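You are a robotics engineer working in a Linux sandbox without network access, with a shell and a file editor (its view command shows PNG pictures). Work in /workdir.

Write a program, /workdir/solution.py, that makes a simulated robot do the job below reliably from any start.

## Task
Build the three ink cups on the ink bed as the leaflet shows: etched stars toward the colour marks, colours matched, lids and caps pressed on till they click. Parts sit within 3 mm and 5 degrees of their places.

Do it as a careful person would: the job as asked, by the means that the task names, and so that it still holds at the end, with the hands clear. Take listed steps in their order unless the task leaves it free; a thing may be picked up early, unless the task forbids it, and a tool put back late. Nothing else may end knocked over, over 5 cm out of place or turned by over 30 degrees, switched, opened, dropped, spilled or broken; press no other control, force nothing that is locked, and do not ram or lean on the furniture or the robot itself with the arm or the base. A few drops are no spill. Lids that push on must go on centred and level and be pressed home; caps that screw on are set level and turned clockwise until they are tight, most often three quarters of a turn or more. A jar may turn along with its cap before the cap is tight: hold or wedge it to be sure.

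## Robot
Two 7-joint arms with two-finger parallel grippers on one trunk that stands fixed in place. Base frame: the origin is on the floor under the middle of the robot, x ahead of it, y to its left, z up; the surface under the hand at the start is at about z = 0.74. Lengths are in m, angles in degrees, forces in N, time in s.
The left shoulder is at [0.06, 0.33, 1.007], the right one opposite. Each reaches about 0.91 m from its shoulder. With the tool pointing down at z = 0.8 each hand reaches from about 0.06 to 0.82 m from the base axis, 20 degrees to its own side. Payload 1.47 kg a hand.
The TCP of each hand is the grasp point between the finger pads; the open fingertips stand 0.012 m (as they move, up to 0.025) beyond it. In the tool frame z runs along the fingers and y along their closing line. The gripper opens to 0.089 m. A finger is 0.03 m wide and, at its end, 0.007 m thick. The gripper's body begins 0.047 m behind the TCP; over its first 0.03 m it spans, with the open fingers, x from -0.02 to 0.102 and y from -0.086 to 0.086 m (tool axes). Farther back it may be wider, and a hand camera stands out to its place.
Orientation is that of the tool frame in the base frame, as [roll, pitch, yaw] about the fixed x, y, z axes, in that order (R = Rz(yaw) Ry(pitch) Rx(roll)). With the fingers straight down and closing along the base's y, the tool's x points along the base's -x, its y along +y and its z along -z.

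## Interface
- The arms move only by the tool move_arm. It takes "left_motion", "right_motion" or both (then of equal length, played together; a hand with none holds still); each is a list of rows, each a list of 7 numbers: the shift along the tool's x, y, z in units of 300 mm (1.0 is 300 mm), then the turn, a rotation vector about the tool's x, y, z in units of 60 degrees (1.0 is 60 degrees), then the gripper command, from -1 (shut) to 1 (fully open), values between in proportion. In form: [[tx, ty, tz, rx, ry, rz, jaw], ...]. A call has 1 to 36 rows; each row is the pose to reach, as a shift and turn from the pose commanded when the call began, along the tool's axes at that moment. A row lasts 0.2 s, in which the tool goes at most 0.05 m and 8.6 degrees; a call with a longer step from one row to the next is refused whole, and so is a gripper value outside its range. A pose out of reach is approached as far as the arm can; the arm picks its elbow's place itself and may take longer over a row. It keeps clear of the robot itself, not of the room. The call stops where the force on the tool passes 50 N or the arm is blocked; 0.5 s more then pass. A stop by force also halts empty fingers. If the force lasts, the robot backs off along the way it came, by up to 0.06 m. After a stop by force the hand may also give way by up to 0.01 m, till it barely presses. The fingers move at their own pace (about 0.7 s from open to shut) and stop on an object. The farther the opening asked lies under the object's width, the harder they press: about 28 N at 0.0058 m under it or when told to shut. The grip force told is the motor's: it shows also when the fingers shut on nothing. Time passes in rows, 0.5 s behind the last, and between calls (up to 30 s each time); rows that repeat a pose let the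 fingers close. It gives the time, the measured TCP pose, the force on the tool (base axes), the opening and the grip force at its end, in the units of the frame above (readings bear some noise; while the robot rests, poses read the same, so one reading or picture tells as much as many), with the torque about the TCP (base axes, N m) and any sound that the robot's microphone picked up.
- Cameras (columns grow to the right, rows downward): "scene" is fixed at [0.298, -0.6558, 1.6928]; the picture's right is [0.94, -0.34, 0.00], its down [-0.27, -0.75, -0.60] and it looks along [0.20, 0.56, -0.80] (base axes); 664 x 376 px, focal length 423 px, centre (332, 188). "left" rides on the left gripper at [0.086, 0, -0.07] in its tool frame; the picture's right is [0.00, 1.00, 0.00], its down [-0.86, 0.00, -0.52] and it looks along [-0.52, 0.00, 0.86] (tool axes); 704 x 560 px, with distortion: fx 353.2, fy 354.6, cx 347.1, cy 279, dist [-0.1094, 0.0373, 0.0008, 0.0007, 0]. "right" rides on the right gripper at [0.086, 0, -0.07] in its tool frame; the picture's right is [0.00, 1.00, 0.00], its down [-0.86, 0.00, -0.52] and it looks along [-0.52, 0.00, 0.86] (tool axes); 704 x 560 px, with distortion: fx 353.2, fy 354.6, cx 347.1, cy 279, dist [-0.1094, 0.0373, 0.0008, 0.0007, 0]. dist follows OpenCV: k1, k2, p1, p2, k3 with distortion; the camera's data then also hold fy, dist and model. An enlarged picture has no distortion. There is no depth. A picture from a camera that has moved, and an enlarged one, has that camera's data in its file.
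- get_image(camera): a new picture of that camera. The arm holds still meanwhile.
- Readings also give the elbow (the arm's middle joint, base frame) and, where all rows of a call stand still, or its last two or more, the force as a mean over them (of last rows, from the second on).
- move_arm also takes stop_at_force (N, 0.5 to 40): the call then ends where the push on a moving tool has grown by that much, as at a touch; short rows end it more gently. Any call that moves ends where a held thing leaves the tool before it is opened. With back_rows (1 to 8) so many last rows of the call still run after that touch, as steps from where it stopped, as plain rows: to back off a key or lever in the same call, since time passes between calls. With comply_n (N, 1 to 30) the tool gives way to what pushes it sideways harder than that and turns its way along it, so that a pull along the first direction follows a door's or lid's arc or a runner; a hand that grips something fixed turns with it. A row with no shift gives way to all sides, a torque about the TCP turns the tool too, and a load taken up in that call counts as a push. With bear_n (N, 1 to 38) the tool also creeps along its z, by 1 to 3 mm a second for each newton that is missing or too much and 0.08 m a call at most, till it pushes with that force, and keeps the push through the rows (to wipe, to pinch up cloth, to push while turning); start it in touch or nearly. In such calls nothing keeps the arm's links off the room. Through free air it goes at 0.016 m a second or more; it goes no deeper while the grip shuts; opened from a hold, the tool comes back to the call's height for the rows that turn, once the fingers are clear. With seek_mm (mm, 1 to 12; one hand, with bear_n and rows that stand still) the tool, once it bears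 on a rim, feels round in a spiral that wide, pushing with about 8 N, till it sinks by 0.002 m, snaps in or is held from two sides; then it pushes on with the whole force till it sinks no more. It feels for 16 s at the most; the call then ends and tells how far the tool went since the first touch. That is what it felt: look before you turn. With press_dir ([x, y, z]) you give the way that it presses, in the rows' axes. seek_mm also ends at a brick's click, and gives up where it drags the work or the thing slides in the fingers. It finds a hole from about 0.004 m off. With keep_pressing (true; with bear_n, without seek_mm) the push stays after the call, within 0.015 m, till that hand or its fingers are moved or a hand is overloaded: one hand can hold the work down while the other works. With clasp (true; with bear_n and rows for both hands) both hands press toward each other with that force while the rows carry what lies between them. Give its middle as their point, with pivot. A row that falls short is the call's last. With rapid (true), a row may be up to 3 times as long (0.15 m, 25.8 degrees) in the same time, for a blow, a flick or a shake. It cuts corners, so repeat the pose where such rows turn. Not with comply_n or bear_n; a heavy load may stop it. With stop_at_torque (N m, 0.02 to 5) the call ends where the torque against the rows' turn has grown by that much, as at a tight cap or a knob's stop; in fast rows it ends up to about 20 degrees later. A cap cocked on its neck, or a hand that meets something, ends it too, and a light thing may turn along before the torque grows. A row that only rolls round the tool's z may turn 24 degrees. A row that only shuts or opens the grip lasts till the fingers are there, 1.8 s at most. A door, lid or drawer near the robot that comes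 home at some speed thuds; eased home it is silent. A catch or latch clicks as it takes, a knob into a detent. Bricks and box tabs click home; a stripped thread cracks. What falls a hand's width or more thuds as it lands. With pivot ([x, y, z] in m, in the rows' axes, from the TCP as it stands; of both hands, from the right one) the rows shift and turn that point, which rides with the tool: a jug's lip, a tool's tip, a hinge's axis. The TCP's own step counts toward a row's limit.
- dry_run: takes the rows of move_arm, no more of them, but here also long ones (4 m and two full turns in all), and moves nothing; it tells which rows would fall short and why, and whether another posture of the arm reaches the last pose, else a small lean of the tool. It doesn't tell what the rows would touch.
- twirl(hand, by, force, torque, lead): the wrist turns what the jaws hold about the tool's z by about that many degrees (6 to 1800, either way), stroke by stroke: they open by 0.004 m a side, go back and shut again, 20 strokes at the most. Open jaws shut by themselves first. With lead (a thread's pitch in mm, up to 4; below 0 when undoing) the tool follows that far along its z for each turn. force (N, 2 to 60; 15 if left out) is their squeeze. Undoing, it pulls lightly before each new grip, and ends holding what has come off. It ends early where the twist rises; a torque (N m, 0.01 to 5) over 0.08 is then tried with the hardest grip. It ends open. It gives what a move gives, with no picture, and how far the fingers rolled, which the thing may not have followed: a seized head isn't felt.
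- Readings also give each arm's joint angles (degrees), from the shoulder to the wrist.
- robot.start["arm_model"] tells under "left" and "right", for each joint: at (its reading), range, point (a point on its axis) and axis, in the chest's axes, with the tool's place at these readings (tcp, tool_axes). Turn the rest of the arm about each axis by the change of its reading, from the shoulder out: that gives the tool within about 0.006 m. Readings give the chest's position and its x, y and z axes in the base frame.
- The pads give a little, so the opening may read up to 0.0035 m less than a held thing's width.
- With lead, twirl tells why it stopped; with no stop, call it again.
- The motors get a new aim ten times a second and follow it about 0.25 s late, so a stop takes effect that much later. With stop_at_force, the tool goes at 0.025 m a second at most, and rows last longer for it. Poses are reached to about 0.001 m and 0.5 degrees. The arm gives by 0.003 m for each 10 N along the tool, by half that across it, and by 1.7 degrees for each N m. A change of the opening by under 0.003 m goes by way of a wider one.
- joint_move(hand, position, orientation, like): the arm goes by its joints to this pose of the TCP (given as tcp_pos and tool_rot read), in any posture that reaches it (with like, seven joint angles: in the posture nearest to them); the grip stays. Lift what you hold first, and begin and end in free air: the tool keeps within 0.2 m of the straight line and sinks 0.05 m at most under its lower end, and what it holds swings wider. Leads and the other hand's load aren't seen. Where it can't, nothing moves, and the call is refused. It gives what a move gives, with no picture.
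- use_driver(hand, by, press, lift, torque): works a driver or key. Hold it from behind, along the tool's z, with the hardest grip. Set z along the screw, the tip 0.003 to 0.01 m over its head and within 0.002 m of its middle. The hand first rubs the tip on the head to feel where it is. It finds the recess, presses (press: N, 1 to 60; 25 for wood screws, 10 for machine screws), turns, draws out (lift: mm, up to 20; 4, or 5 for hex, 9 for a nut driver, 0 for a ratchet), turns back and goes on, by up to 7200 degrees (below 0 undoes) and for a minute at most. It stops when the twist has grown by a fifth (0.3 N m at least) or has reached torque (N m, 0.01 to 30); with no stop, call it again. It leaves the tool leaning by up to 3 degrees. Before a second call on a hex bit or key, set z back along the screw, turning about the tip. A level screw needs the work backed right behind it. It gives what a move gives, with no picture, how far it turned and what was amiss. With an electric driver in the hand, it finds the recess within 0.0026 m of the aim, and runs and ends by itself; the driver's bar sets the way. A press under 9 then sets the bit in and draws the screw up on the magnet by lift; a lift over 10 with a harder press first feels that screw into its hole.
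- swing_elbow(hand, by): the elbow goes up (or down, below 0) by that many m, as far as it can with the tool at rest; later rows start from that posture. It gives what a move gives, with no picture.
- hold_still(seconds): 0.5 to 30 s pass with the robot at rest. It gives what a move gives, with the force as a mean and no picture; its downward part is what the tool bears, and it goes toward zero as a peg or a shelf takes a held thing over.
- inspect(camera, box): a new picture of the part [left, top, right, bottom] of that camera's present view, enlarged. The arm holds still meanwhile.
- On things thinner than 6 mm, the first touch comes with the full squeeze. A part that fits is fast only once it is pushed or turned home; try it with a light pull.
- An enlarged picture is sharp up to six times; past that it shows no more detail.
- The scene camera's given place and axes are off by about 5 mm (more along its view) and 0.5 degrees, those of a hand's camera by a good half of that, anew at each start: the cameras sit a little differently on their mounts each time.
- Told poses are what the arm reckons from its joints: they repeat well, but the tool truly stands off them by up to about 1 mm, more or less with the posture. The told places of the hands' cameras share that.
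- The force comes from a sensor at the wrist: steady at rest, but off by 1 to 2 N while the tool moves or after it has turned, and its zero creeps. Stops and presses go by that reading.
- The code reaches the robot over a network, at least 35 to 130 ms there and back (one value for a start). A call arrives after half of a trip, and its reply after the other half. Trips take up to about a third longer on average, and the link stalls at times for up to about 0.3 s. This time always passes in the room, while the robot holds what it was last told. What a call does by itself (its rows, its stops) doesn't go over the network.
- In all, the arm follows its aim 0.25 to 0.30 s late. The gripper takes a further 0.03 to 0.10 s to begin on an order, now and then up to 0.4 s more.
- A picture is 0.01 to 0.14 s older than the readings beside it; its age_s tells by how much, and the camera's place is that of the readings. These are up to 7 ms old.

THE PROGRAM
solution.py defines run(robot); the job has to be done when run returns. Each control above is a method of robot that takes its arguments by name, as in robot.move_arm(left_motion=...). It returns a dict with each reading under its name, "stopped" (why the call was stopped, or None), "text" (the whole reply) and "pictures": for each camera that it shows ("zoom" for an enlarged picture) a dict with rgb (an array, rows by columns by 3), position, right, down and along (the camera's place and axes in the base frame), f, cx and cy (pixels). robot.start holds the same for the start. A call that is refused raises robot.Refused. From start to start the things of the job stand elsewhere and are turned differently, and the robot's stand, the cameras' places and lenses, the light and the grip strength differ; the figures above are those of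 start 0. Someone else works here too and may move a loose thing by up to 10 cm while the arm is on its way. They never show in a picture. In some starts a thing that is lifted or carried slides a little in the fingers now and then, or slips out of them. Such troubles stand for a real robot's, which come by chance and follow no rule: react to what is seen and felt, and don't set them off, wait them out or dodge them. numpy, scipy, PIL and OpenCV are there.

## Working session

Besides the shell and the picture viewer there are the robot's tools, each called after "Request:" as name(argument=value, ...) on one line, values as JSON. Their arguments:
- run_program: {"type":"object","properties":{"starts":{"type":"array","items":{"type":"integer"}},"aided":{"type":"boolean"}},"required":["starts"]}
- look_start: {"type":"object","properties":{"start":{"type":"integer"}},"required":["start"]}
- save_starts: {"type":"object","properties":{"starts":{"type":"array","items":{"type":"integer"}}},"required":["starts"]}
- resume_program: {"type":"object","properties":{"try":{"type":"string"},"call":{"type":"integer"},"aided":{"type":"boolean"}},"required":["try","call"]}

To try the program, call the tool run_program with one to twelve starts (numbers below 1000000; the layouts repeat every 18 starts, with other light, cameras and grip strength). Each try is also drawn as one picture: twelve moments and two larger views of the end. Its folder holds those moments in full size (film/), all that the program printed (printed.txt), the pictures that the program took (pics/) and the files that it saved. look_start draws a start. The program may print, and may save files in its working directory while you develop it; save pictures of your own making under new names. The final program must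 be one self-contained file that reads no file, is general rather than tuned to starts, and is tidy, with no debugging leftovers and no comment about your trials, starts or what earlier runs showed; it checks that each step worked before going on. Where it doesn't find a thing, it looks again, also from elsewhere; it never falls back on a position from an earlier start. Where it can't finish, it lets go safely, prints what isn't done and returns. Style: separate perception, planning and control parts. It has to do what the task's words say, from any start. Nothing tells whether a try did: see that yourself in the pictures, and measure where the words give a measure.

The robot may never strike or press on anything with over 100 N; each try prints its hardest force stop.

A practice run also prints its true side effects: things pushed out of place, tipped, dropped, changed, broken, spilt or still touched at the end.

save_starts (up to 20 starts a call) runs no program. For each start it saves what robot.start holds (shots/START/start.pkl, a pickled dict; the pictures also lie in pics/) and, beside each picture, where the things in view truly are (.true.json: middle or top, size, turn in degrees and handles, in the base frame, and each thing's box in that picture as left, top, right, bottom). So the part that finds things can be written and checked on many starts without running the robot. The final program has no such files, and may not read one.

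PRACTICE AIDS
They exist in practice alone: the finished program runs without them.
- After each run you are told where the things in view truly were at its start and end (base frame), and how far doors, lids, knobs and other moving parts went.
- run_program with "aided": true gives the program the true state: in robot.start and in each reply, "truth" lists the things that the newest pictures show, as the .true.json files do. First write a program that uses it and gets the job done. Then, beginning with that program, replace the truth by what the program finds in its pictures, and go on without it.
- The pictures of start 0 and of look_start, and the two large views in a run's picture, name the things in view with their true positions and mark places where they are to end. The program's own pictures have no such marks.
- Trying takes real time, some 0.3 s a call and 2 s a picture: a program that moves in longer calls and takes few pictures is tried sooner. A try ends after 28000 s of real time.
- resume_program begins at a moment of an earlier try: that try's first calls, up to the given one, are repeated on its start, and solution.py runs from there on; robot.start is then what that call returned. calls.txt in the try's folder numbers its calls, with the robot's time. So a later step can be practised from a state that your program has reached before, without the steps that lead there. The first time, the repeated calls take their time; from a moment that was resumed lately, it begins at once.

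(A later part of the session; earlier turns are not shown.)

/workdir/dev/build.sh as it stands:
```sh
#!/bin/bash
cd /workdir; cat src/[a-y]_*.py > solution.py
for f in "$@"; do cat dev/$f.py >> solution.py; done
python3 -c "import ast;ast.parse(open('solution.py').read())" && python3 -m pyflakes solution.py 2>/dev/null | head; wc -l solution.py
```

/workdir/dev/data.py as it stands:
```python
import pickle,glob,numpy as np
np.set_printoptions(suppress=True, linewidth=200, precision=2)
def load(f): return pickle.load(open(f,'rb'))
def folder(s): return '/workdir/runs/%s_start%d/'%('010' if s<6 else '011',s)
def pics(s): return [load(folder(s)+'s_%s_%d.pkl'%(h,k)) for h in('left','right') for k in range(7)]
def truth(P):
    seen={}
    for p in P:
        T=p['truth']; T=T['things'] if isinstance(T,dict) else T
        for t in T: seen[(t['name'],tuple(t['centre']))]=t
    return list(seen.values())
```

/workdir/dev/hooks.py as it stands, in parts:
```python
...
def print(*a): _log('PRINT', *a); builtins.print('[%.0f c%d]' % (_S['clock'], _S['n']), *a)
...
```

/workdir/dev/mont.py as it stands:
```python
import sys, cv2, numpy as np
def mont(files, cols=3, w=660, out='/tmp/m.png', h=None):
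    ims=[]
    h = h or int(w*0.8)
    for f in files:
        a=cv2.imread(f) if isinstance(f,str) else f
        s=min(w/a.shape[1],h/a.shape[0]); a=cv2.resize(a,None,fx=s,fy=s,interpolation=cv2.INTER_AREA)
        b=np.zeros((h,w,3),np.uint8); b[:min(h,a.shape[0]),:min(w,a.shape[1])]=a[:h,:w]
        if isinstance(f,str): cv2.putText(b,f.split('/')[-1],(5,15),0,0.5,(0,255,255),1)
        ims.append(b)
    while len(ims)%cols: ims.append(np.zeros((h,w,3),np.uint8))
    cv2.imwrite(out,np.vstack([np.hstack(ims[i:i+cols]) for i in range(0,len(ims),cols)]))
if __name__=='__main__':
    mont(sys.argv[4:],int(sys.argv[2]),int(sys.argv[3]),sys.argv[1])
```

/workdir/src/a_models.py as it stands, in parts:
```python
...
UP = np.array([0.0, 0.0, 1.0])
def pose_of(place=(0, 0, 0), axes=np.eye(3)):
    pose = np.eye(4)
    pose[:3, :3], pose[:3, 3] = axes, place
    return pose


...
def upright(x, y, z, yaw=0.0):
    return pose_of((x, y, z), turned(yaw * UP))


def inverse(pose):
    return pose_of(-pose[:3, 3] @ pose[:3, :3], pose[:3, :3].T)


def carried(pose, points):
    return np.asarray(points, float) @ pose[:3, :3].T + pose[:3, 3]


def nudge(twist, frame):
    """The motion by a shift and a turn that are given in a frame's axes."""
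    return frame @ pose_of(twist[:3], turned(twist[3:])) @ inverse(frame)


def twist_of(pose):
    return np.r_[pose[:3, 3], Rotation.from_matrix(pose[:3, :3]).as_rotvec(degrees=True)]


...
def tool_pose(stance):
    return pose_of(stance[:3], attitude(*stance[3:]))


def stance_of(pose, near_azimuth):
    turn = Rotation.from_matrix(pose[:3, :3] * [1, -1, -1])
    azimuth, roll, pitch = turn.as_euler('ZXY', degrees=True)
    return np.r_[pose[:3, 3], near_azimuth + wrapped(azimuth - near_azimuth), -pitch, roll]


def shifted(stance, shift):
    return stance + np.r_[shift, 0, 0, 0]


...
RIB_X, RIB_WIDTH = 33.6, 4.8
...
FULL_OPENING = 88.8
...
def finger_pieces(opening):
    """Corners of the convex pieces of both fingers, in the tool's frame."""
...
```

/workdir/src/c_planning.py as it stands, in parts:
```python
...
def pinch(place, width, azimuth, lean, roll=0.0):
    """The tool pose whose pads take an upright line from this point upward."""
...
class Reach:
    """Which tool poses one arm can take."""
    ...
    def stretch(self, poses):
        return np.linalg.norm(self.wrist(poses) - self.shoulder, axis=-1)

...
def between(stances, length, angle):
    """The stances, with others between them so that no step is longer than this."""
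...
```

```bash
cd /workdir; grep -n "STEP the frame" runs/016_start6/log.txt; sed -n '/STEP the frame/,$p' runs/016_start6/log.txt | cut -c1-330 | head -90
```

```text
124: 169.0  210s c83 STEP the frame
 169.0  210s c83 STEP the frame
 169.0  210s c83   take frame [771.1  18.8 738.9] left cost 4.3 pick [798.4  53.  774.6 -90.7  10.   18. ] put [706.3  34.3 802.6 -90.   10.   -0. ] 
 175.7  214s c84     l 18  [798.9  53.2 859.4 -90.7  10.3  18. ] dev [ 0.5  0.2 -0.1] w16.7 F [ 0.2 -0.2 -0.1] q [-145  -68  139   44   48   59  -89] e1082 dt6.7   
 175.7  215s c85     picture 28
 175.7  215s c85   drift [-0.5 -2.   1.4 -0.2 -0.2  0.1]
 175.7  215s c85   seen frame [771.1  18.8 738.9] 0.86 -0.1 [-0.1  0. ]
 177.5  216s c86     l 5  [798.1  52.4 801.6 -90.9  10.   17.8] dev [-0.2 -0.6 -0.1] w16.7 F [0.4 0.1 0. ] q [-144  -72  140   46   51   54  -90] e1059 dt1.8   
 180.0  218s c87     l 9 {'stop_at_force': 5.0} [798.1  53.2 774.3 -91.    9.8  18.1] dev [-0.3  0.2 -0.4] w16.7 F [ 0.3  0.1 -0.1] q [-144  -74  140   46   52   51  -91] e1047 dt2.5   
 181.2  219s c88     l 1  [798.2  53.3 774.4 -91.    9.8  18.1] dev [-0.2  0.3 -0.3] w0.0 F [-0.2  0.  -0.1] q [-144  -74  140   46   52   51  -91] e1047 dt1.2   
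 183.4  220s c89     l 8  [706.3  45.  887.9 -90.1  10.    0.1] dev [-0.   0.1  0.3] w0.0 F [-0.2  0.2 -0.4] q [-141  -58  139   52   45   78  -84] e1128 dt2.2   SLIP frame [([0.821, 0.103, 0.75], 0)]
 183.4  220s c89 PRINT the frame: the part slipped out of the fingers
 186.2  221s c90     l 11  [745.6  32.1 888.4 -23.4   9.9   0. ] dev [-0.5 -0.2 -0. ] w88.7 F [-0.1  0.3  0.3] q [-140  -68  128   40   50   76  -14] e1089 dt2.8   
 186.2  223s c91     picture 29
 186.2  223s c91   drift [-0.2 -1.6  1.1 -0.1  0.   0. ]
 186.2  224s c91   stock {'frame': 1} [('frame', [821.0, 103.0], 0.87)]
 186.2  224s c91   take frame [820.9 103.4 738.9] left cost 6.1 pick [843.4 137.7 775.2 -91.9  10.   30. ] put [706.3  34.8 805.5 -90.   10.   -0. ] 
 191.0  226s c92     l 16  [843.  137.1 859.8 -92.1   9.9  30. ] dev [-0.4 -0.6 -0.4] w16.4 F [-0.1  0.  -0.2] q [-147  -64  142   58   54   41 -106] e1101 dt4.8   
 191.0  227s c93     picture 30
 191.0  227s c93   drift [-0.2 -1.6  1.1 -0.1  0.   0. ]
 191.0  227s c93   seen frame [820.9 103.4 738.9] 0.84 -0.1 [-0.8  0. ]
 192.8  228s c94     l 5  [842.7 138.1 802.  -92.    9.9  30. ] dev [0.1 0.4 0.3] w16.4 F [ 0.   0.1 -0.4] q [-148  -68  144   57   57   36 -109] e1074 dt1.8   
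 195.3  230s c95     l 10 {'stop_at_force': 5.0} [842.9 137.8 775.2 -92.1   9.9  30. ] dev [0.3 0.1 0.5] w16.4 F [-0.2 -0.2  0.5] q [-149  -72  145   56   58   34 -110] e1059 dt2.5   
 196.3  231s c96     l 1  [842.9 137.6 776.1 -91.8  10.1  29.8] dev [ 0.3 -0.1  1.4] w8.1 F [ 0.3 -0.9  2. ] q [-149  -72  145   56   58   35 -109] e1059 dt1.0   
 198.7  233s c97     l 10  [747.7  72.1 892.3 -90.5  10.4   9.9] dev [41.1 26.7  1.8] w0.0 F [-0.3 -0.8  0.7] q [-140  -57  138   58   46   67  -90] e1135 dt2.4 STOP ['stopped in row 9 (left hand): the held thing left the tool; the commanded pose is now the measured one'] SLIP frame [([0.848, 0.106, 0.75], 0)]
 198.7  233s c97 PRINT the frame: the part slipped out of the fingers
 202.7  235s c98     l 14  [779.7 121.2 882.5 -16.2   9.8   0.2] dev [ 1.3  2.3 -0.9] w88.7 F [-0.1  0.4  0.2] q [-148  -69  127   37   51   77  -13] e1081 dt4.0   
 202.7  237s c99     picture 31
 202.7  237s c99   drift [-0.1 -1.5  1.  -0.2  0.1  0.1]
 202.7  237s c99   stock {'frame': 1} [('frame', [848.0, 105.0], 0.85)]
 202.7  237s c99   take frame [847.5 105.1 738.9] left cost 8.4 pick [866.2 140.2 775.  -90.7  10.   36. ] put [706.3  35.1 807.  -90.   10.   -0. ] 
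 207.5  240s c100     l 17  [866.6 142.1 859.6 -90.6  10.   36. ] dev [ 0.3  1.9 -0.4] w16.4 F [-0.2  0.2 -0.5] q [-149  -67  143   55   55   34 -106] e1085 dt4.8   
 207.5  242s c101     picture 32
 207.5  242s c101   drift [-0.1 -1.5  1.  -0.2  0.1  0.1]
 207.5  242s c101   seen frame [847.5 105.1 738.9] 0.77 -0.1 [-0.5  0.7]
 209.2  243s c102     l 5  [865.8 142.  801.5 -90.6  10.   36. ] dev [-0.   1.1  0.3] w16.4 F [0.1 0.4 0.3] q [-150  -72  146   53   58   30 -109] e1056 dt1.7   
 211.8  244s c103     l 10 {'stop_at_force': 5.0} [866.1 140.6 773.8 -90.6  10.   36. ] dev [ 0.3 -0.3 -0.4] w16.4 F [ 0.1 -0.5 -0.1] q [-150  -76  146   51   59   28 -109] e1038 dt2.6   
 212.8  245s c104     l 1  [865.8 140.4 775.7 -90.8  10.   35.9] dev [-0.  -0.5  1.5] w7.7 F [ 0.5 -0.9  1.8] q [-150  -75  146   51   59   28 -109] e1039 dt1.0   
 215.6  247s c105     l 10  [706.3  46.  894.6 -89.8   9.6   0.9] dev [0.  0.3 2.6] w0.0 F [ 0.2 -0.4  0. ] q [-140  -57  138   53   44   78  -84] e1133 dt2.8 STOP ['stopped in row 10 (left hand): the held thing left the tool; the commanded pose is now the measured one'] SLIP frame [([0.701, 0.025, 0.776], 13)]
 215.6  247s c105 PRINT the frame: the part slipped out of the fingers
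 219.6  249s c106     l 13  [781.6 128.4 880.2 -15.5   9.9  -0. ] dev [ 0.1  0.1 -0.9] w88.7 F [-0.1 -0.6 -0.1] q [-148  -69  127   38   51   77  -13] e1081 dt4.0   
 219.6  251s c107     picture 33
 219.6  251s c107   drift [-0.1 -1.5  1.  -0.2  0.1  0.1]
 219.6  251s c107   stock {'frame': 1} []
 223.6  253s c108     l 13  [752.6 158.8 880.8  64.3   9.9  -0.3] dev [ 0.5  0.1 -0.3] w88.7 F [-0.2 -0.5  0.2] q [-143  -72  113   40   52   86   66] e1080 dt4.0   
 223.6  255s c109     picture 34
 223.6  255s c109   drift [ 0.2 -1.   1.9 -0.3  0.1 -0.1]
 223.6  256s c109   stock {'frame': 1} []
 229.9  259s c110     l 24  [741.1 117.5 881.5 -95.6  10.1  -0.4] dev [ 0.5 -0.1  0.4] w88.7 F [-0.2 -0.6  0. ] q [-153  -64  141   39   45   85  -93] e1096 dt6.3   
 229.9  260s c111     picture 35
 229.9  260s c111   drift [-0.  -1.2  0.2 -0.1 -0.  -0. ]
 229.9  261s c111   stock {'frame': 1} []
 229.9  276s c111   FALLEN frame [862.9 105.6 721.7] 14 None
 251.6  286s c112     l 22  [439.1 495.7 976.2  23.5  25.2  -0. ] dev [ 0.2  0.8 -1. ] w88.7 F [-0.2 -0.3 -0.2] q [-156   38  135  148  -43   42   31] e1261 dt21.7   
 251.6  287s c113     picture 36
 251.6  287s c113   drift [ 0.  0.  0.  0. -0.  0.]
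 254.1  288s c114     l 7  [639.1 496.8 976.   16.   24.8   0.1] dev [ 0.7  0.3 -1.2] w88.7 F [ 0.1 -0.1 -0.1] q [-138  -19  118  112   28   37  -19] e1276 dt2.5   
 254.1  290s c115     picture 37
 254.1  290s c115   drift [ 0.  0.  0.  0. -0.  0.]
 256.4  291s c116     l 8  [838.  398.4 977.    5.3  25.   -0.1] dev [-0.  -0.3 -0.2] w88.7 F [-0.2 -0.5  0.1] q [-166  -56  137   49   41   60  -14] e1139 dt2.3   
 256.4  292s c117     picture 38
 256.4  292s c117   drift [ 0.  0. -0.  0.  0.  0.]
 258.9  293s c118     l 9  [827.8 135.3 977.8 -14.1  25.2   0. ] dev [-0.3 -0.   0.6] w88.7 F [ 0.2 -0.3  0. ] q [-151  -60  140   40   39   63  -12] e1120 dt2.5   
 258.9  295s c119     picture 39
 258.9  295s c119   drift [ 0.2 -1.5  0.8 -0.2 -0.  -0. ]
 261.3  296s c120     l 8  [638.7 173.4 978.2 -15.4  24.8  -0.1] dev [0.3 0.5 1. ] w88.7 F [ 0.  -0.2  0.3] q [-107  -18  118  113   27   36  -19] e1279 dt2.4   
 261.3  297s c121     picture 40
 261.3  297s c121   drift [ 0.2 -1.3  0.2 -0.1  0.1 -0.1]
 263.7  298s c122     l 8  [438.9 174.6 977.4 -22.3  25.    0. ] dev [0.1 0.2 0.2] w88.7 F [-0.2 -0.2  0.1] q [-115   37  139  149  -39   41   29] e1265 dt2.4   
 263.7  299s c123     picture 41
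 263.7  299s c123   drift [ 0.1  0.2 -0.6 -0.   0.2 -0. ]
 266.2  301s c124     l 9  [ 350.2  429.6 1000.5   -0.1    9.9   -0.4] dev [0.2 0.5 0.5] w88.7 F [ 0.  -0.2 -0.2] q [-141   62  138  146  -39   79   17] e1179 dt2.5   
 268.4  302s c125     r 8  [ 439.6 -496.4  975.9  -23.5   24.8    0.3] dev [ 0.6 -1.  -1.3] w88.7 F [-0.4  0.3 -0.3] q [-153   40  132  147  -45   44   33] e1256 dt2.2   
 268.4  304s c126     picture 42
 268.4  304s c126   drift [ 0. -0.  0.  0.  0.  0.]
 271.4  305s c127     r 7  [ 637.6 -498.5  976.7  -16.2   25.2    0. ] dev [-0.8 -1.6 -0.4] w88.7 F [-0.1  0.2 -0.4] q [-76  20  65 112 -31  37  20] e1274 dt3.0   
 271.4  306s c128     picture 43
 271.4  306s c128   drift [ 0.  0.  0.  0. -0.  0.]
 273.8  308s c129     r 8  [ 837.9 -399.6  976.7   -5.4   24.8    0.1] dev [-0.1 -0.5 -0.4] w88.7 F [-0.3  0.4 -0.1] q [-24  58  47  47 -44  62  15] e1132 dt2.4   
 273.8  309s c130     picture 44
 273.8  309s c130   drift [ 0.  0. -0.  0.  0.  0.]
 277.2  311s c131     r 9  [ 829.3 -136.4  977.    13.9   25.2    0.1] dev [ 1.1 -0.7 -0.1] w88.7 F [-0.3  0.3 -0.7] q [ -1  63  48  37 -46  66  13] e1110 dt3.4   
 277.2  312s c132     picture 45
 277.2  312s c132   drift [ 0.2  0.1 -0.6 -0.   0.1  0. ]
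 279.4  313s c133     r 7  [ 638.6 -173.6  977.8   15.1   25.1    0. ] dev [ 0.2 -0.2  0.6] w88.7 F [-0.1  0.4 -0.2] q [-50  24  71 112 -37  39  25] e1268 dt2.2   
 279.4  315s c134     picture 46
 279.4  315s c134   drift [-0.1 -0.3 -1.8 -0.   0.1  0.1]
 281.7  316s c135     r 8  [ 439.4 -175.4  977.4   22.3   24.8    0.1] dev [ 0.5 -0.6  0.2] w88.7 F [-0.2  0.4  0. ] q [-108   40  134  147  -45   45   33] e1253 dt2.3   
 281.7  318s c136     picture 47
 281.7  318s c136   drift [-0.5  0.3 -1.6 -0.   0.2  0.1]
 281.7  320s c136   stock {'frame': 1} []
```

View /workdir/runs/016_start6/film.png

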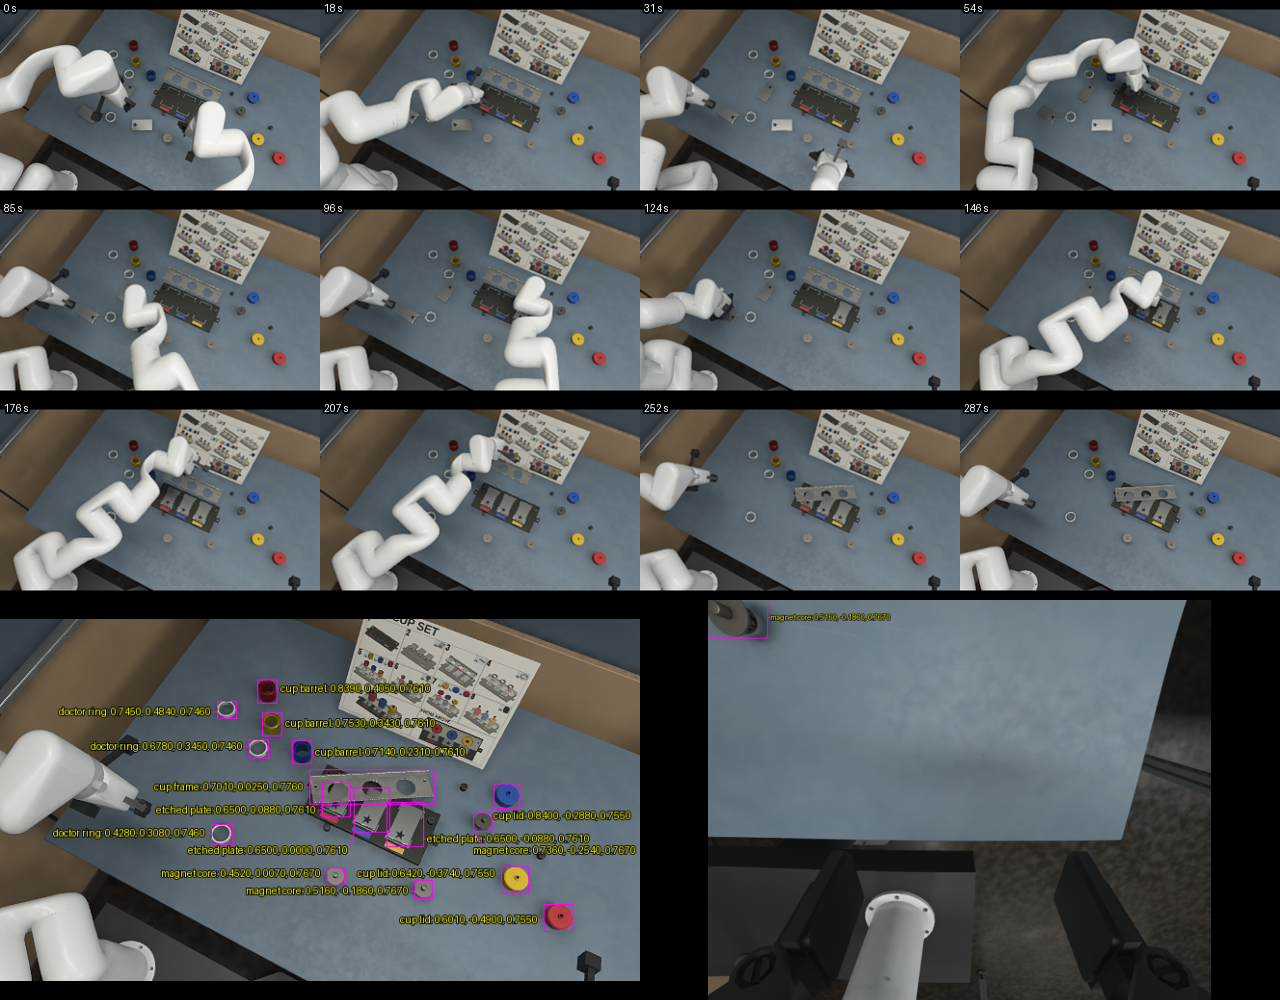

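```bash
cd /workdir; grep -H -A8 "take frame" runs/01[0-5]*/log.txt | grep -E "take frame|SLIP|w[0-9]\.[0-9]|held" | cut -c1-260 | head -40; ls runs | tr '\n' ' '; cat dev/lib.py | head -40; cat dev/t14.py
```

```text
runs/013_start4/log.txt: 196.8  231s c95   take frame [ 785.4 -165.9  738.9] right cost 2.3 pick [ 812.9 -163.8  772.4   94.3    0.   -18. ] put [706.8 -99.3 800.4  90.1   0.    0. ] 
runs/013_start4/log.txt- 212.0  243s c101     r 1  [ 812.9 -164.3  773.2   94.2   -0.1  -17.9] dev [0.1 0.  0.8] w7.6 F [1.1 0.2 0.9] q [-149  -71  142   53   42   49  -97] dt1.3  
runs/013_start4/log.txt- 214.5  246s c102     r 9  [706.8 -99.2 886.1  90.1  -0.   -0.2] dev [-0.1  0.1  0.7] w4.8 F [-0.1  0.  -2.2] q [-140  -57  138   54   35   79  -84] dt2.5  
runs/013_start4/log.txt: 223.5  257s c108   take frame [440.2 -19.6 738.9] right cost 1.3 pick [466.1 -34.4 771.5  60.1   0.  -12. ] put [706.8 -99.3 798.9  90.1   0.    0. ] 
runs/013_start4/log.txt- 231.1  263s c114     r 1  [466.6 -32.3 772.3  59.9  -0.2 -11.8] dev [-0.1  0.1  0.8] w6.8 F [ 0.4 -0.6  1.3] q [-88 -37 128 123  31  34 -40] dt1.0  
runs/013_start4/log.txt- 234.2  267s c115     r 12  [707.1 -99.5 883.3  90.2   0.2  -0.1] dev [ 0.2 -0.2 -0.6] w4.8 F [ 0.3  0.  -2.2] q [-141  -57  139   54   34   79  -84] dt3.1  
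runs/013_start4/log.txt: 242.3  277s c121   take frame [440.4  21.9 738.9] right cost 0.9 pick [468.    6.  770.3  60.   -0.   -6. ] put [706.8 -99.3 797.4  90.1   0.    0. ] 
runs/013_start4/log.txt- 249.7  284s c127     r 1  [468.5   8.  771.2  60.1   0.1  -5.7] dev [0.2 0.3 0.8] w6.0 F [-0.5 -0.4  1.4] q [-94 -39 132 114  35  41 -42] dt1.0  
runs/013_start4/log.txt- 252.7  287s c128     r 12  [707.5 -99.2 881.9  90.1  -0.2  -0.1] dev [ 0.6  0.1 -0.5] w4.8 F [ 0.1  0.  -2.1] q [-141  -57  140   54   34   79  -84] dt3.0  
runs/013_start4/log.txt: 260.8  298s c134   take frame [440.6  21.5 738.9] right cost 0.9 pick [468.2   5.5 770.3  59.8  -0.   -6. ] put [706.8 -99.3 797.4  90.1   0.    0. ] 
runs/013_start4/log.txt- 268.2  303s c140     r 1  [468.5   7.4 771.   60.1  -0.1  -5.6] dev [-0.   0.1  0.6] w6.0 F [-0.2 -0.2  2.5] q [-94 -39 132 114  35  41 -42] dt0.9  
runs/013_start4/log.txt- 271.4  306s c141     r 12  [707.5 -99.1 882.2  90.1   0.2   0. ] dev [ 0.6  0.2 -0.2] w4.8 F [-0.6  0.3 -2.1] q [-141  -57  140   54   34   79  -84] dt3.2  
runs/013_start4/log.txt: 280.0  317s c147   take frame [439.8  20.8 738.9] right cost 0.9 pick [467.5   5.  770.3  60.2  -0.   -6. ] put [706.8 -99.3 797.4  90.1   0.    0. ] 
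runs/013_start4/log.txt- 287.4  323s c153     r 1  [468.    6.6 771.3  60.4  -0.1  -5.7] dev [ 0.  -0.1  0.9] w6.0 F [ 0.4 -0.5  2.2] q [-94 -39 132 114  35  41 -42] dt1.0  
runs/013_start4/log.txt- 290.4  326s c154     r 12  [706.8 -99.6 881.9  90.1   0.2  -0.3] dev [-0.1 -0.3 -0.5] w4.8 F [ 0.1 -0.4 -2.4] q [-141  -56  139   55   34   78  -84] dt3.0  
runs/013_start4/log.txt: 298.5  337s c160   take frame [440.1  21.6 738.9] right cost 0.9 pick [467.7   5.7 770.3  60.   -0.   -6. ] put [706.8 -99.3 797.4  90.1   0.    0. ] 
runs/013_start4/log.txt- 305.9  343s c166     r 1  [468.    7.4 771.   60.2  -0.1  -5.7] dev [0.4 0.3 0.6] w6.0 F [-0.1 -0.1  2.2] q [-94 -39 132 114  35  41 -42] dt1.0  
runs/013_start4/log.txt- 309.0  347s c167     r 12  [707.3 -98.7 882.8  90.4   0.2  -0.2] dev [0.4 0.6 0.4] w4.8 F [ 0.1  0.  -2.4] q [-141  -57  140   54   34   78  -84] dt3.1  
runs/013_start4/log.txt: 317.1  361s c173   take frame [440.4  21.1 738.9] right cost 0.9 pick [468.    5.2 770.3  60.   -0.   -6. ] put [706.8 -99.3 797.4  90.1   0.    0. ] 
runs/013_start4/log.txt- 324.5  369s c179     r 1  [467.6   7.5 771.1  60.1   0.   -5.7] dev [-0.4  0.5  0.7] w6.0 F [ 0.5 -0.4  1.7] q [-94 -38 133 115  34  41 -41] dt1.0  
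runs/013_start4/log.txt- 327.8  372s c180     r 12  [707.5 -98.4 881.6  90.    0.    0. ] dev [ 0.6  0.9 -0.8] w4.8 F [ 0.1  0.3 -2.3] q [-142  -57  140   54   33   79  -83] dt3.3  
runs/013_start4/log.txt: 335.8  383s c186   take frame [440.4  21.  738.9] right cost 0.9 pick [468.1   5.2 770.3  60.3  -0.   -6. ] put [706.8 -99.3 797.4  90.1   0.    0. ] 
runs/013_start4/log.txt- 343.1  390s c192     r 1  [468.1   7.2 771.2  60.6   0.   -5.6] dev [0.3 0.2 0.8] w6.0 F [0.6 0.3 1.6] q [-94 -38 133 115  34  41 -42] dt1.0  
runs/013_start4/log.txt- 346.2  393s c193     r 12  [707.7 -98.8 883.2  90.1  -0.1  -0.1] dev [0.8 0.5 0.8] w4.8 F [ 0.   0.2 -1.9] q [-141  -57  140   54   33   79  -83] dt3.1  
runs/014_start4/log.txt: 212.9  221s c104   take frame [ 785.5 -165.9  739. ] right cost 2.3 pick [ 813.  -163.8  772.5   94.3   -0.   -18. ] put [706.9 -99.3 800.5  90.   -0.    0. ] 
runs/014_start4/log.txt- 227.6  233s c110     r 1  [ 812.8 -163.9  773.2   94.4    0.1  -17.6] dev [-0.1 -0.2  0.6] w7.6 F [0.7 0.5 1.3] q [-149  -71  141   52   43   50  -97] e1063 dt1.0  
runs/014_start4/log.txt- 230.0  236s c111     r 9  [707.2 -99.2 885.8  89.8  -0.    0.1] dev [0.3 0.1 0.4] w4.8 F [ 0.1  0.2 -1.7] q [-141  -58  138   53   36   80  -84] e1131 dt2.4  
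002_start1 003_start0 004_start0 005_start0 006_start0 007_start0 008_start10 009_start0 010_start0 010_start1 010_start2 010_start3 010_start4 010_start5 011_start10 011_start11 011_start12 011_start13 011_start14 011_start15 011_start16 011_start17 011_start6 011_start7 011_start8 011_start9 012_start0 013_start4 014_start4 014_start6 015_start0 015_start1 015_start2 015_start3 015_start5 015_start6 016_start6 import sys,glob; sys.path.insert(0,'/workdir/dev')
for _f in sorted(glob.glob('/workdir/src/[a-y]_*.py')): exec(compile(open(_f).read(),_f,'exec'),globals())
from data import *
from mont import mont
import time
def eye_of(p):
    h=p['hand']; r=p['rep']; T=pose_of(np.array(r[h+'_tcp_pos'])*1000,Rotation.from_euler('xyz',r[h+'_tool_rot'],degrees=True).as_matrix())
    return Eye(inverse(T)@camera_pose(p))
def sights_of(P,eyes=None):
    eyes={} if eyes is None else eyes
    for h in {p['hand'] for p in P}-set(eyes):
        Q=[p for p in P if p['hand']==h]; eyes[h]=eye_of(Q[0]); eyes[h].adjust(Q)
    return [Sight(p,eyes[p['hand']],p['rep'][p['hand']+'_grip_width']*1000) for p in P],eyes
def draw(s,things,scale=1,others=(),mask=True,crop=None):
    im=cv2.resize(np.clip(s.image,0,255).astype(np.uint8)[:,:,::-1],None,fx=scale,fy=scale,interpolation=cv2.INTER_CUBIC)
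    if mask: cv2.drawContours(im,cv2.findContours(cv2.resize(s.clear,None,fx=scale,fy=scale,interpolation=0),cv2.RETR_LIST,cv2.CHAIN_APPROX_SIMPLE)[0],-1,(255,0,255),1)
    U=[]
    for t in things:
        tr=Trace(s,t,others)
        if not len(tr.edges): continue
        u=(tr.lay(t.pose)[1]+0.5)*scale-0.5; w=tr.match(t.pose,0.4)[3]; U.append(u)
        for a,b in zip(u,w): cv2.circle(im,tuple(int(x*16) for x in a),14,(0,255,0) if b>0.3 else (0,0,255),-1,cv2.LINE_AA,4)
        if crop is None: cv2.putText(im,'%s %.2f'%(t,t.score),tuple(int(x) for x in u.min(0)),0,0.45,(0,255,255),1)
    if crop is not None and U:
        U=np.vstack(U); a=np.maximum(U.min(0)-crop,0).astype(int); b=(U.max(0)+crop).astype(int); im=im[a[1]:b[1],a[0]:b[0]].copy()
        cv2.putText(im,'%.2f'%things[0].score,(2,14),0,0.5,(0,255,255),1)
    return im

import pickle
SH={s.name:s for s in (BED,PLATE,FRAME,LEAFLET,RING,BARREL,CORE,LID,CAP)}
def rundir(r):
    return r if '/' in str(r) else sorted(glob.glob('/workdir/runs/%s*'%r))[0]
def P(run,n):
    """sight, load thing, world things, raw of a logged picture"""
    d=pickle.load(open('%s/p%03d.pkl'%(rundir(run),n),'rb')); d['rgb']=cv2.imdecode(d['rgb'],1)
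    e=Eye(d['eye']['told_mount']); e.__dict__.update(d['eye'])
    s=Sight(d,e,d['width'])
    things=[Thing(SH[t[0]],t[1],t[2],1.0,t[3],t[4]) for t in d['things'] or []]
    load=d['load'] and Thing(SH[d['load'][0]],s.tool@d['load'][1])
    return s,load,things,d
from lib import *
np.set_printoptions(suppress=True,precision=2,linewidth=200)
def world_of(things,d):
    w=World.__new__(World); w.things=things; w.bed=things[0]; w.table=Table(*d['table']); return w
if __name__=='__main__':
  for f in sorted(glob.glob(rundir(sys.argv[1])+'/p*.pkl'))[20:int(sys.argv[2])]:
    s,load,things,d=P(sys.argv[1],int(f[-7:-4])); w=world_of(things,d); T=s.tool
    if gap(T,w.bed.pose)>250: continue
    t0=time.time(); w.anchor(s,[load] if load else []); tr=Trace(s,w.bed,things[1:]+([load] if load else []))
    print(f[-7:-4],d['hand'][0],load and load.shape.name,stance_of(T,0)[3:].round(),'%.2f %.2f'%(len(tr.edges)/len(BED.edges),tr.match(w.bed.pose,0.4)[3].mean()),stance_of(s.tool,0)-stance_of(T,0),'%.2f'%(time.time()-t0))
```

```bash
cd /workdir; python3 - <<'E'
import json,glob
for s in range(18):
    fs=sorted(glob.glob(f'shots/{s}/pics/*.true.json')) or sorted(glob.glob(f'shots/{s}/*.true.json'))
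    seen={}
    for f in fs:
        d=json.load(open(f))
        L=d if isinstance(d,list) else d.get('things',d)
        for t in L:
            if t['name'] in('cup frame','ink bed') or 'leaflet' in t['name'] or 'card' in t['name']: seen[t['name']]=(t.get('centre') or t.get('middle'),t.get('yaw',t.get('turn')))
    print(s,seen)
E
```

```text
0 {'cup frame': ([0.797, -0.166, 0.75], 90.0)}
1 {'cup frame': ([0.833, -0.077, 0.75], 72.0)}
2 {'cup frame': ([0.801, -0.131, 0.75], -92.0)}
3 {'cup frame': ([0.798, 0.103, 0.75], -90.0)}
4 {'cup frame': ([0.785, -0.166, 0.75], -86.0)}
5 {'cup frame': ([0.798, -0.1, 0.75], -90.0)}
6 {'cup frame': ([0.771, 0.019, 0.75], -91.0)}
7 {'cup frame': ([0.798, 0.0, 0.75], -90.0)}
8 {'cup frame': ([0.783, -0.183, 0.75], -83.0)}
9 {'cup frame': ([0.807, -0.066, 0.75], -101.0)}
10 {'cup frame': ([0.829, -0.033, 0.75], -83.0)}
11 {'cup frame': ([0.787, -0.078, 0.75], -80.0)}
12 {'cup frame': ([0.816, -0.024, 0.75], -93.0)}
13 {'cup frame': ([0.78, 0.017, 0.75], -97.0)}
14 {'cup frame': ([0.773, 0.004, 0.75], -96.0)}
15 {'cup frame': ([0.78, -0.106, 0.75], -99.0)}
16 {'cup frame': ([0.8, -0.115, 0.75], -93.0)}
17 {'cup frame': ([0.772, -0.019, 0.75], -83.0)}
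```

```bash
cd /workdir; cat > dev/exp.py <<'E'

# ---- experiment base ----
np.set_printoptions(suppress=True, linewidth=220, precision=1)
class X:
    def __init__(s, robot, hand, az):
        s.r, s.h, s.az = robot, hand, az; s.note(robot.start); s.aim = s.st; s.op = s.w; s.n = 0
    def note(s, rep):
        s.rep = rep
        axes = Rotation.from_euler('xyz', rep[s.h + '_tool_rot'], degrees=True).as_matrix()
        s.st = stance_of(pose_of(1000 * np.array(rep[s.h + '_tcp_pos']), axes), s.az); s.w = 1000 * rep[s.h + '_grip_width']; s.az = s.st[3]
    def send(s, path, tag='', name=None, **o):
        st = inverse(tool_pose(s.aim)); jaw = float(np.clip(2 * s.op / FULL_OPENING - 1, -1, 1))
        rep = s.r.move_arm(**{s.h + '_motion': [[*(twist_of(st @ tool_pose(p)) / np.repeat((300, 60), 3)).tolist(), jaw] for p in path]}, **o)
        s.aim = path[-1]; s.note(rep)
        if rep['stopped'] or 'bear_n' in o: s.aim = s.st
        tr = [(np.round(1000 * np.array(x['centre'])).astype(int).tolist(), x.get('tilt')) for x in rep.get('truth') or [] if x['name'] == s.name]
        print(tag, s.st, 'w%.1f' % s.w, 'F', np.array(rep[s.h + '_contact_force']), 'T', np.round(rep[s.h + '_wrist_torque'], 2).tolist(), str(rep['stopped'] or '')[:70], rep.get('heard') or '', tr)
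    def go(s, st, tag='', step=30, ang=8, **o): s.send(between([s.aim, np.array(st, float)], step, ang)[1:] + ([] if o else [np.array(st, float)]), tag, **o)
    def by(s, d, tag='', **o): s.go(s.aim + np.r_[d, np.zeros(6 - len(d))], tag, **o)
    def grip(s, w): s.op = w; s.send([s.aim], 'grip')
    def pic(s, cam=None):
        p = s.r.get_image(camera=cam or s.h)['pictures'][cam or s.h]; s.n += 1; cv2.imwrite('x%02d.png' % s.n, np.asarray(p['rgb'])[:, :, ::-1])
E
cat > dev/e1.py <<'E'
def run(robot):
    x = X(robot, 'left', -90); x.name = 'cup frame'
    x.grip(16); x.pic()
    x.by([0,0,-6], 'down', step=1.5, stop_at_force=3)
    x.grip(0); x.pic()
    for k in range(4):
        x.by([0,0,10], 'up'); 
    x.pic()
    x.by([-20,0,45], 'up'); x.pic()
    x.go([760,100,890,-90,10,10], 'over'); x.pic()
    x.go([706,46,890,-90,10,0], 'over'); x.pic()
    x.by([0,0,0,30], 'shake'); x.by([0,0,0,-30], 'shake')
E
dev/build.sh exp e1; sed -n 100,106p runs/016_start6/calls.txt | cut -c1-200
```

```text
1803 solution.py
100 207.5 s move_arm
101 207.5 s get_image
102 209.2 s move_arm
103 211.8 s move_arm
104 212.8 s move_arm
105 215.6 s move_arm
106 219.6 s move_arm
```

Request:
resume_program(try="016_start6", call=103, aided=true)

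```text
start 6: the program ran to its end; ended at 229 s after 18 calls; force stops 0; side effects: none; picture: runs/017_start6/film.png
truly, at the start (base frame, m): etched plate middle [0.39, 0.419, 0.745], turned -6.0 degrees; etched plate middle [0.58, 0.305, 0.745], turned 85.0 degrees; etched plate middle [0.461, 0.15, 0.745], turned -153.0 degrees; cup frame middle [0.771, 0.019, 0.75], turned -91.0 degrees; doctor ring middle [0.428, 0.308, 0.746], turned -175.0 degrees; doctor ring middle [0.678, 0.345, 0.746], turned 94.0 degrees; doctor ring middle [0.745, 0.484, 0.746], turned 51.0 degrees; cup barrel middle [0.839, 0.405, 0.761], turned -161.0 degrees; cup barrel middle [0.714, 0.231, 0.761], turned -127.0 degrees; cup barrel middle [0.753, 0.343, 0.761], turned 17.0 degrees; magnet core middle [0.452, 0.007, 0.767], turned 45.0 degrees; magnet core middle [0.516, -0.186, 0.767], turned 1.0 degrees; magnet core middle [0.736, -0.254, 0.767], turned -170.0 degrees; cup lid middle [0.601, -0.49, 0.755], turned 163.0 degrees; cup lid middle [0.84, -0.288, 0.755], turned -86.0 degrees; cup lid middle [0.642, -0.374, 0.755], turned 74.0 degrees
truly, at the end (base frame, m): etched plate middle [0.65, 0.0, 0.761], turned -90.0 degrees; etched plate middle [0.65, 0.088, 0.761], turned -90.0 degrees; etched plate middle [0.65, -0.088, 0.761], turned -90.0 degrees; cup frame middle [0.701, 0.005, 0.775], turned -41.0 degrees; doctor ring middle [0.428, 0.308, 0.746], turned -175.0 degrees; doctor ring middle [0.678, 0.345, 0.746], turned 94.0 degrees; doctor ring middle [0.745, 0.484, 0.746], turned 51.0 degrees; cup barrel middle [0.839, 0.405, 0.761], turned -161.0 degrees; cup barrel middle [0.714, 0.231, 0.761], turned -127.0 degrees; cup barrel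 middle [0.753, 0.343, 0.761], turned 17.0 degrees; magnet core middle [0.452, 0.007, 0.767], turned 45.0 degrees; magnet core middle [0.516, -0.186, 0.767], turned 1.0 degrees; magnet core middle [0.736, -0.254, 0.767], turned -170.0 degrees; cup lid middle [0.601, -0.49, 0.755], turned 163.0 degrees; cup lid middle [0.84, -0.288, 0.755], turned -86.0 degrees; cup lid middle [0.642, -0.374, 0.755], turned 74.0 degrees
grip [864.7 141.7 773.2 -90.4   9.9  35.9] w16.4 F [-0.1 -0.5 -0.2] T [0.05, -0.04, 0.06]   [([848, 106, 750], 0)]
down [865.  141.5 771.5 -90.4   9.9  35.9] w16.4 F [ 0.3 -0.1  1.3] T [0.04, 0.01, -0.01] stopped in row 4 (left hand): the force on the tool changed by as much  [([848, 106, 750], 0)]
grip [865.2 141.1 773.2 -90.1  10.   35.9] w8.7 F [ 1.3 -0.3  2.6] T [-0.06, 0.15, 0.07]   [([845, 106, 750], 0)]
up [865.4 140.9 781.3 -90.4   9.9  35.8] w6.5 F [ 0.1 -0.3 -0.6] T [-0.02, 0.09, -0.02]   [([845, 106, 752], 4)]
up [865.4 141.8 791.5 -90.4   9.9  35.7] w5.6 F [ 0.  0. -1.] T [-0.01, 0.06, -0.03]   [([847, 108, 757], 12)]
up [865.4 141.3 801.8 -90.5   9.8  35.8] w5.3 F [ 0.1  0.2 -1.1] T [-0.03, 0.05, -0.05]   [([851, 106, 763], 22)]
up [865.2 141.7 811.1 -90.4   9.9  35.8] w5.3 F [ 0.3  0.2 -2. ] T [-0.06, 0.03, -0.06]   [([856, 105, 768], 30)]
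up [845.5 141.8 856.7 -90.4   9.9  35.8] w5.3 F [ 0.5  0.3 -1.6] T [-0.04, 0.07, -0.05]   [([843, 110, 802], 37)]
over [760.3 100.9 890.5 -90.2   9.9  10.1] w5.3 F [ 0.2  0.4 -1.2] T [-0.09, 0.04, -0.07]   [([741, 75, 829], 33)]
over [706.   46.  890.8 -90.4   9.5   0.4] w0.0 F [0.3 0.2 0.1] T [-0.04, 0.06, -0.06] stopped in row 4 (left hand): the held thing left the tool; the comman  [([701, 5, 775], 11)]
shake [705.3  45.5 889.9 -60.5   9.6   0.2] w0.0 F [ 0.3 -0.2  0.5] T [-0.02, 0.06, -0.07]   [([701, 5, 775], 11)]
shake [705.3  45.3 889.8 -90.3   9.6   0.8] w0.0 F [0.3 0.2 0. ] T [-0.07, 0.05, -0.07]   [([701, 5, 775], 11)]
```

```bash
cd /workdir; ls runs/017_start6; python3 - <<'E'
import cv2,numpy as np
ims=[cv2.resize(cv2.imread('runs/017_start6/x%02d.png'%k),None,fx=0.75,fy=0.75) for k in range(1,7)]
cv2.imwrite('/tmp/m.png',np.vstack([np.hstack(ims[:3]),np.hstack(ims[3:])]))
E
```

```text
calls.txt
film
film.png
pics
printed.txt
solution.py
x01.png
x02.png
x03.png
x04.png
x05.png
x06.png
```

View /tmp/m.png

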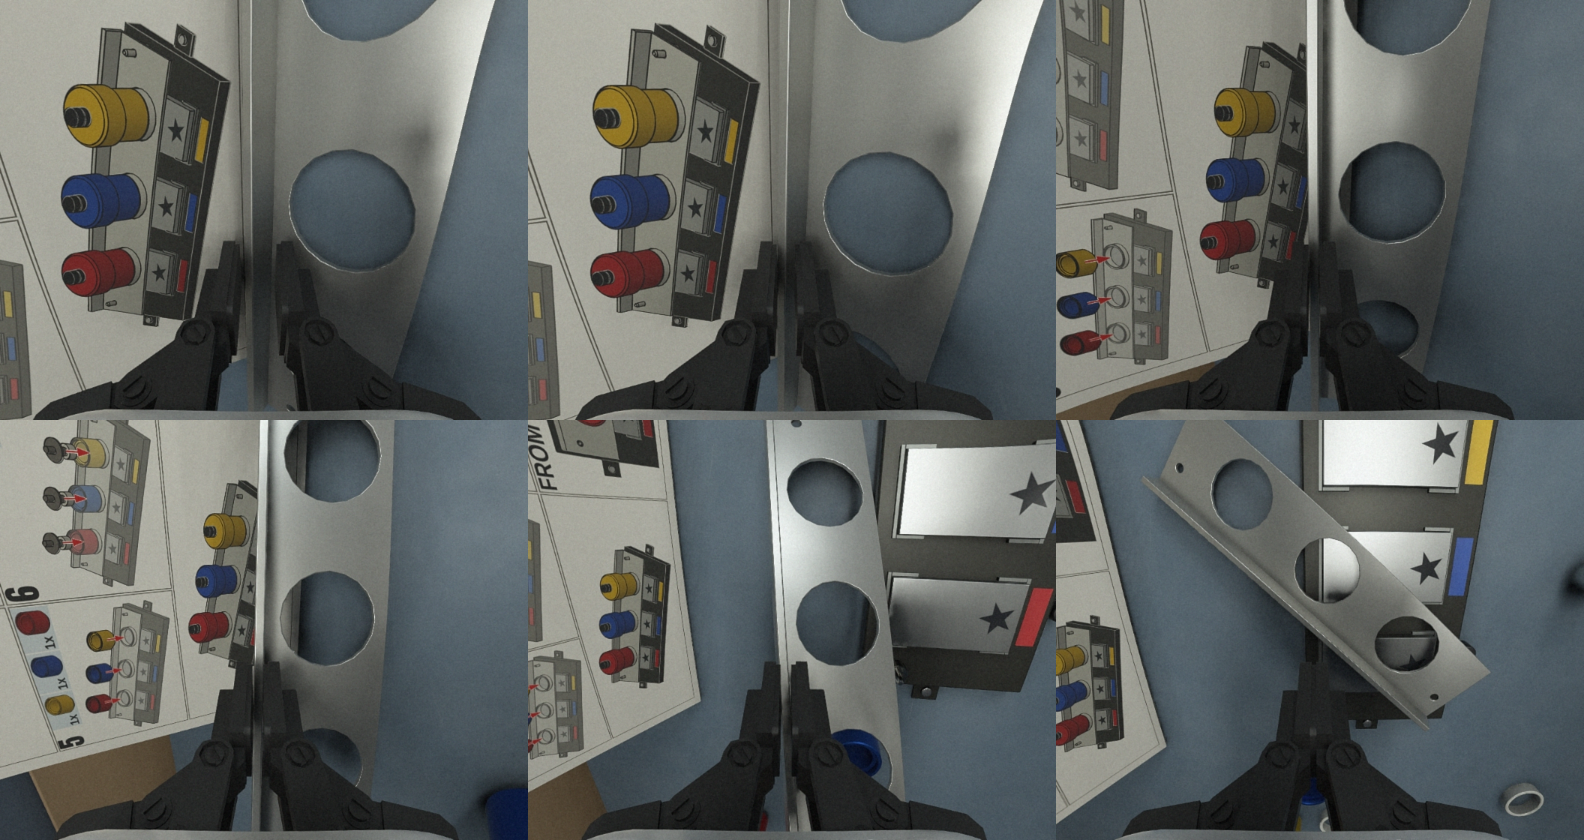

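```bash
cd /workdir/dev; cat t13.py | head -30; cat > t15.py <<'E'
from lib import *
np.set_printoptions(suppress=True,precision=1,linewidth=200)
R={'left':Reach(np.array([60,330,1007.])),'right':Reach(np.array([60,-330,1007.]))}
F=[(797,-166,90),(833,-77,72),(801,-131,-92),(798,103,-90),(785,-166,-86),(798,-100,-90),(771,19,-91),(798,0,-90),(783,-183,-83),(807,-66,-101),(829,-33,-83),(787,-78,-80),(816,-24,-93),(780,17,-97),(773,4,-96),(780,-106,-99),(800,-115,-93),(772,-19,-83),(848,106,-91),(860,0,-90),(900,0,-90)]
for k,(x,y,yaw) in enumerate(F):
    T=upright(x,y,739,yaw+90); out=[]
    for lean in (0,10,20,30,40):
        best=None
        for h,az,roll in product(R,(-90,90),range(-54,55,3)):
            hold=pinch(np.array([RIB_X,0,5.0]),RIB_WIDTH,az,lean)
            e=T@nudge(np.r_[0,0,0,roll,0,0],upright(RIB_X,0,15,az))@hold
            s=max(R[h].stretch(e),R[h].stretch(pose_of(40*UP)@e))
            if s<636 and (best is None or abs(roll)<best): best=abs(roll)
        out.append(best)
    print(k,(x,y,yaw),out)
E
python3 t15.py
```

```text
from lib import *
np.set_printoptions(suppress=True,precision=2,linewidth=200)
run=sys.argv[1]
bed=[t for t in P(run,25)[2] if t.shape is BED][0]; eyes={}
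for n in range(19,40):
    s,_,_,d=P(run,n); eyes[d['hand']]=s.eye
print(twist_of(bed.pose))
for n in range(1,int(sys.argv[2])):
    s,load,things,d=P(run,n); s=Sight(d,eyes[d['hand']],d['width'])
    t=replace(bed); oth=[o for o in things if o.shape is not BED and not o.lost]+([load] if load else [])
    if not locate(t,[s],oth,3,0.5,0.3): continue
    s0=t.score; tr=traces_of(t,[s],oth); refine(t,tr,pose_of(t.pose[:3,3]),(5,5,5,2,2,2))
    print(n,d['hand'][0],stance_of(s.tool,0).round(),'%.2f %.2f'%(s0,t.score),twist_of(inverse(bed.pose)@t.pose))
0 (797, -166, 90) [3, 3, 0, 0, 0]
1 (833, -77, 72) [24, 15, 9, 3, 0]
2 (801, -131, -92) [24, 21, 18, 18, 21]
3 (798, 103, -90) [24, 21, 21, 21, 21]
4 (785, -166, -86) [18, 15, 15, 15, 18]
5 (798, -100, -90) [24, 21, 21, 21, 21]
6 (771, 19, -91) [27, 21, 21, 18, 18]
7 (798, 0, -90) [39, 33, 30, 30, 30]
8 (783, -183, -83) [15, 15, 15, 18, 21]
9 (807, -66, -101) [36, 27, 24, 18, 18]
10 (829, -33, -83) [45, 42, 39, 42, 48]
11 (787, -78, -80) [24, 21, 21, 24, 27]
12 (816, -24, -93) [42, 36, 33, 30, 33]
13 (780, 17, -97) [30, 27, 24, 21, 18]
14 (773, 4, -96) [30, 24, 21, 18, 15]
15 (780, -106, -99) [21, 15, 12, 9, 9]
16 (800, -115, -93) [24, 21, 18, 18, 18]
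17 (772, -19, -83) [27, 24, 21, 18, 15]
18 (848, 106, -91) [42, 39, 39, 39, 45]
19 (860, 0, -90) [None, None, None, None, None]
20 (900, 0, -90) [None, None, None, None, None]
```

```bash
cd /workdir; cat > dev/e2.py <<'E'
def entry_of(az, lean, roll, y, opening, floor):
    hold = pinch(np.array([RIB_X, y, 5.0]), RIB_WIDTH, az, lean)
    entry = nudge(np.r_[0, 0, 0, roll, 0, 0], upright(RIB_X, y, 14, az)) @ hold
    lowest = carried(entry, np.vstack(finger_pieces(opening)[:2]))[:, 2].min()
    return entry @ pose_of((0, 0, (floor - lowest) / entry[2, 2]))
def run(robot):
    x = X(robot, 'right', 0); x.name = 'cup frame'; x.quiet = True
    import builtins; log = open('log.txt', 'w', buffering=1)
    global print
    print = lambda *a: builtins.print(*a, file=log)
    l = X(robot, 'left', 0); l.name = ''; l.go([350, 430, 1000, 0, 10, 0])
    x.go([640, -200, 960, 0, 25, 0]); x.go([700, -200, 920, 60, 15, -10]); x.op = 18
    for roll, lean, y in ((18,0,0),(18,0,30),(36,0,0),(36,20,0),(45,10,0),(36,0,15),(36,0,30),(27,10,30),(18,0,60)):
        x.go([740, -200, 900, 90, 10, -20]); x.pic()
        t = [t for t in x.rep['truth'] if t['name'] == x.name]
        if not t or t[0].get('tilt', 0) > 2: break
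        t = t[0]; yaw = [v for k, v in t.items() if k in ('yaw', 'turn', 'turned')][0]
        T = upright(1000 * t['centre'][0], 1000 * t['centre'][1], 740, yaw + 90)
        p = stance_of(T @ entry_of(90, lean, -roll, -y, 18, 2.0), 90)
        print('== roll', roll, 'lean', lean, 'y', y, p)
        x.op = 18; x.go(shifted(p, [-6, 0, 45])); x.go(shifted(p, [0, 0, 20])); x.go(shifted(p, [0, 0, -3]), 'touch', step=2.5, stop_at_force=3)
        x.grip(0); p0 = x.aim
        x.by([0, 0, 45], 'lift', step=10)
        a = x.aim; x.go(np.r_[735, a[1], 885, a[3], a[4], 0], 'level')
        x.by([-60, 0, 0, -30], 'shake'); x.by([60, 0, 0, 30], 'shake')
        if x.w < 3: print('LOST'); continue
        x.go(a); x.go(shifted(p0, [0, 0, 0]), 'down', step=4, stop_at_force=4); x.grip(18); x.by([-4, 0, 40])
E
sed -i 's/def pic(s, cam=None):/def pic(s, cam=None):\n        s.rep = s.r.get_image(camera=cam or s.h); p = s.rep["pictures"][cam or s.h]; s.n += 1; cv2.imwrite("x%02d.png" % s.n, np.asarray(p["rgb"])[:, :, ::-1])\n    def _old(s, cam=None):/' dev/exp.py; dev/build.sh exp e2; python3 -c "
import json,glob
print(json.load(open(sorted(glob.glob('shots/8/**/*scene*.true.json',recursive=True))[0]))[3:5])" | cut -c1-600
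```

```text
1820 solution.pyTraceback (most recent call last):
  File "<string>", line 3, in <module>
    print(json.load(open(sorted(glob.glob('shots/8/**/*scene*.true.json',recursive=True))[0]))[3:5])
          ~~~~~~~~~~~~~~~~~~~~~~~~~~~~~~~~~~~~~~~~~~~~~~~~~~~~~~~~~~~~~~~~~~~~~~~~~~~~~~~~~~~~^^^^^
KeyError: slice(3, 5, None)
```

```bash
cd /workdir; python3 -c "
import json,glob
d=json.load(open(sorted(glob.glob('shots/8/**/*scene*.true.json',recursive=True))[0])); print(d.keys()); print(d['things'][3])
import pickle
print(pickle.load(open('runs/016_start6/p028.pkl','rb'))['truth'][:2])" | cut -c1-700
```

```text
dict_keys(['time_s', 'things'])
{'name': 'cup frame', 'centre': [0.783, -0.183, 0.75], 'size': [0.308, 0.072, 0.02], 'yaw': -83.0, 'tilt': 0, 'foot_top_z': [0.74, 0.76], 'box': [321, 67, 424, 116]}
[{'name': 'etched plate', 'centre': [0.65, 0.0, 0.761], 'size': [0.056, 0.1, 0.01], 'yaw': -90.0, 'tilt': 0, 'foot_top_z': [0.756, 0.766]}, {'name': 'etched plate', 'centre': [0.65, 0.088, 0.761], 'size': [0.056, 0.1, 0.01], 'yaw': -90.0, 'tilt': 0, 'foot_top_z': [0.756, 0.766]}]
```

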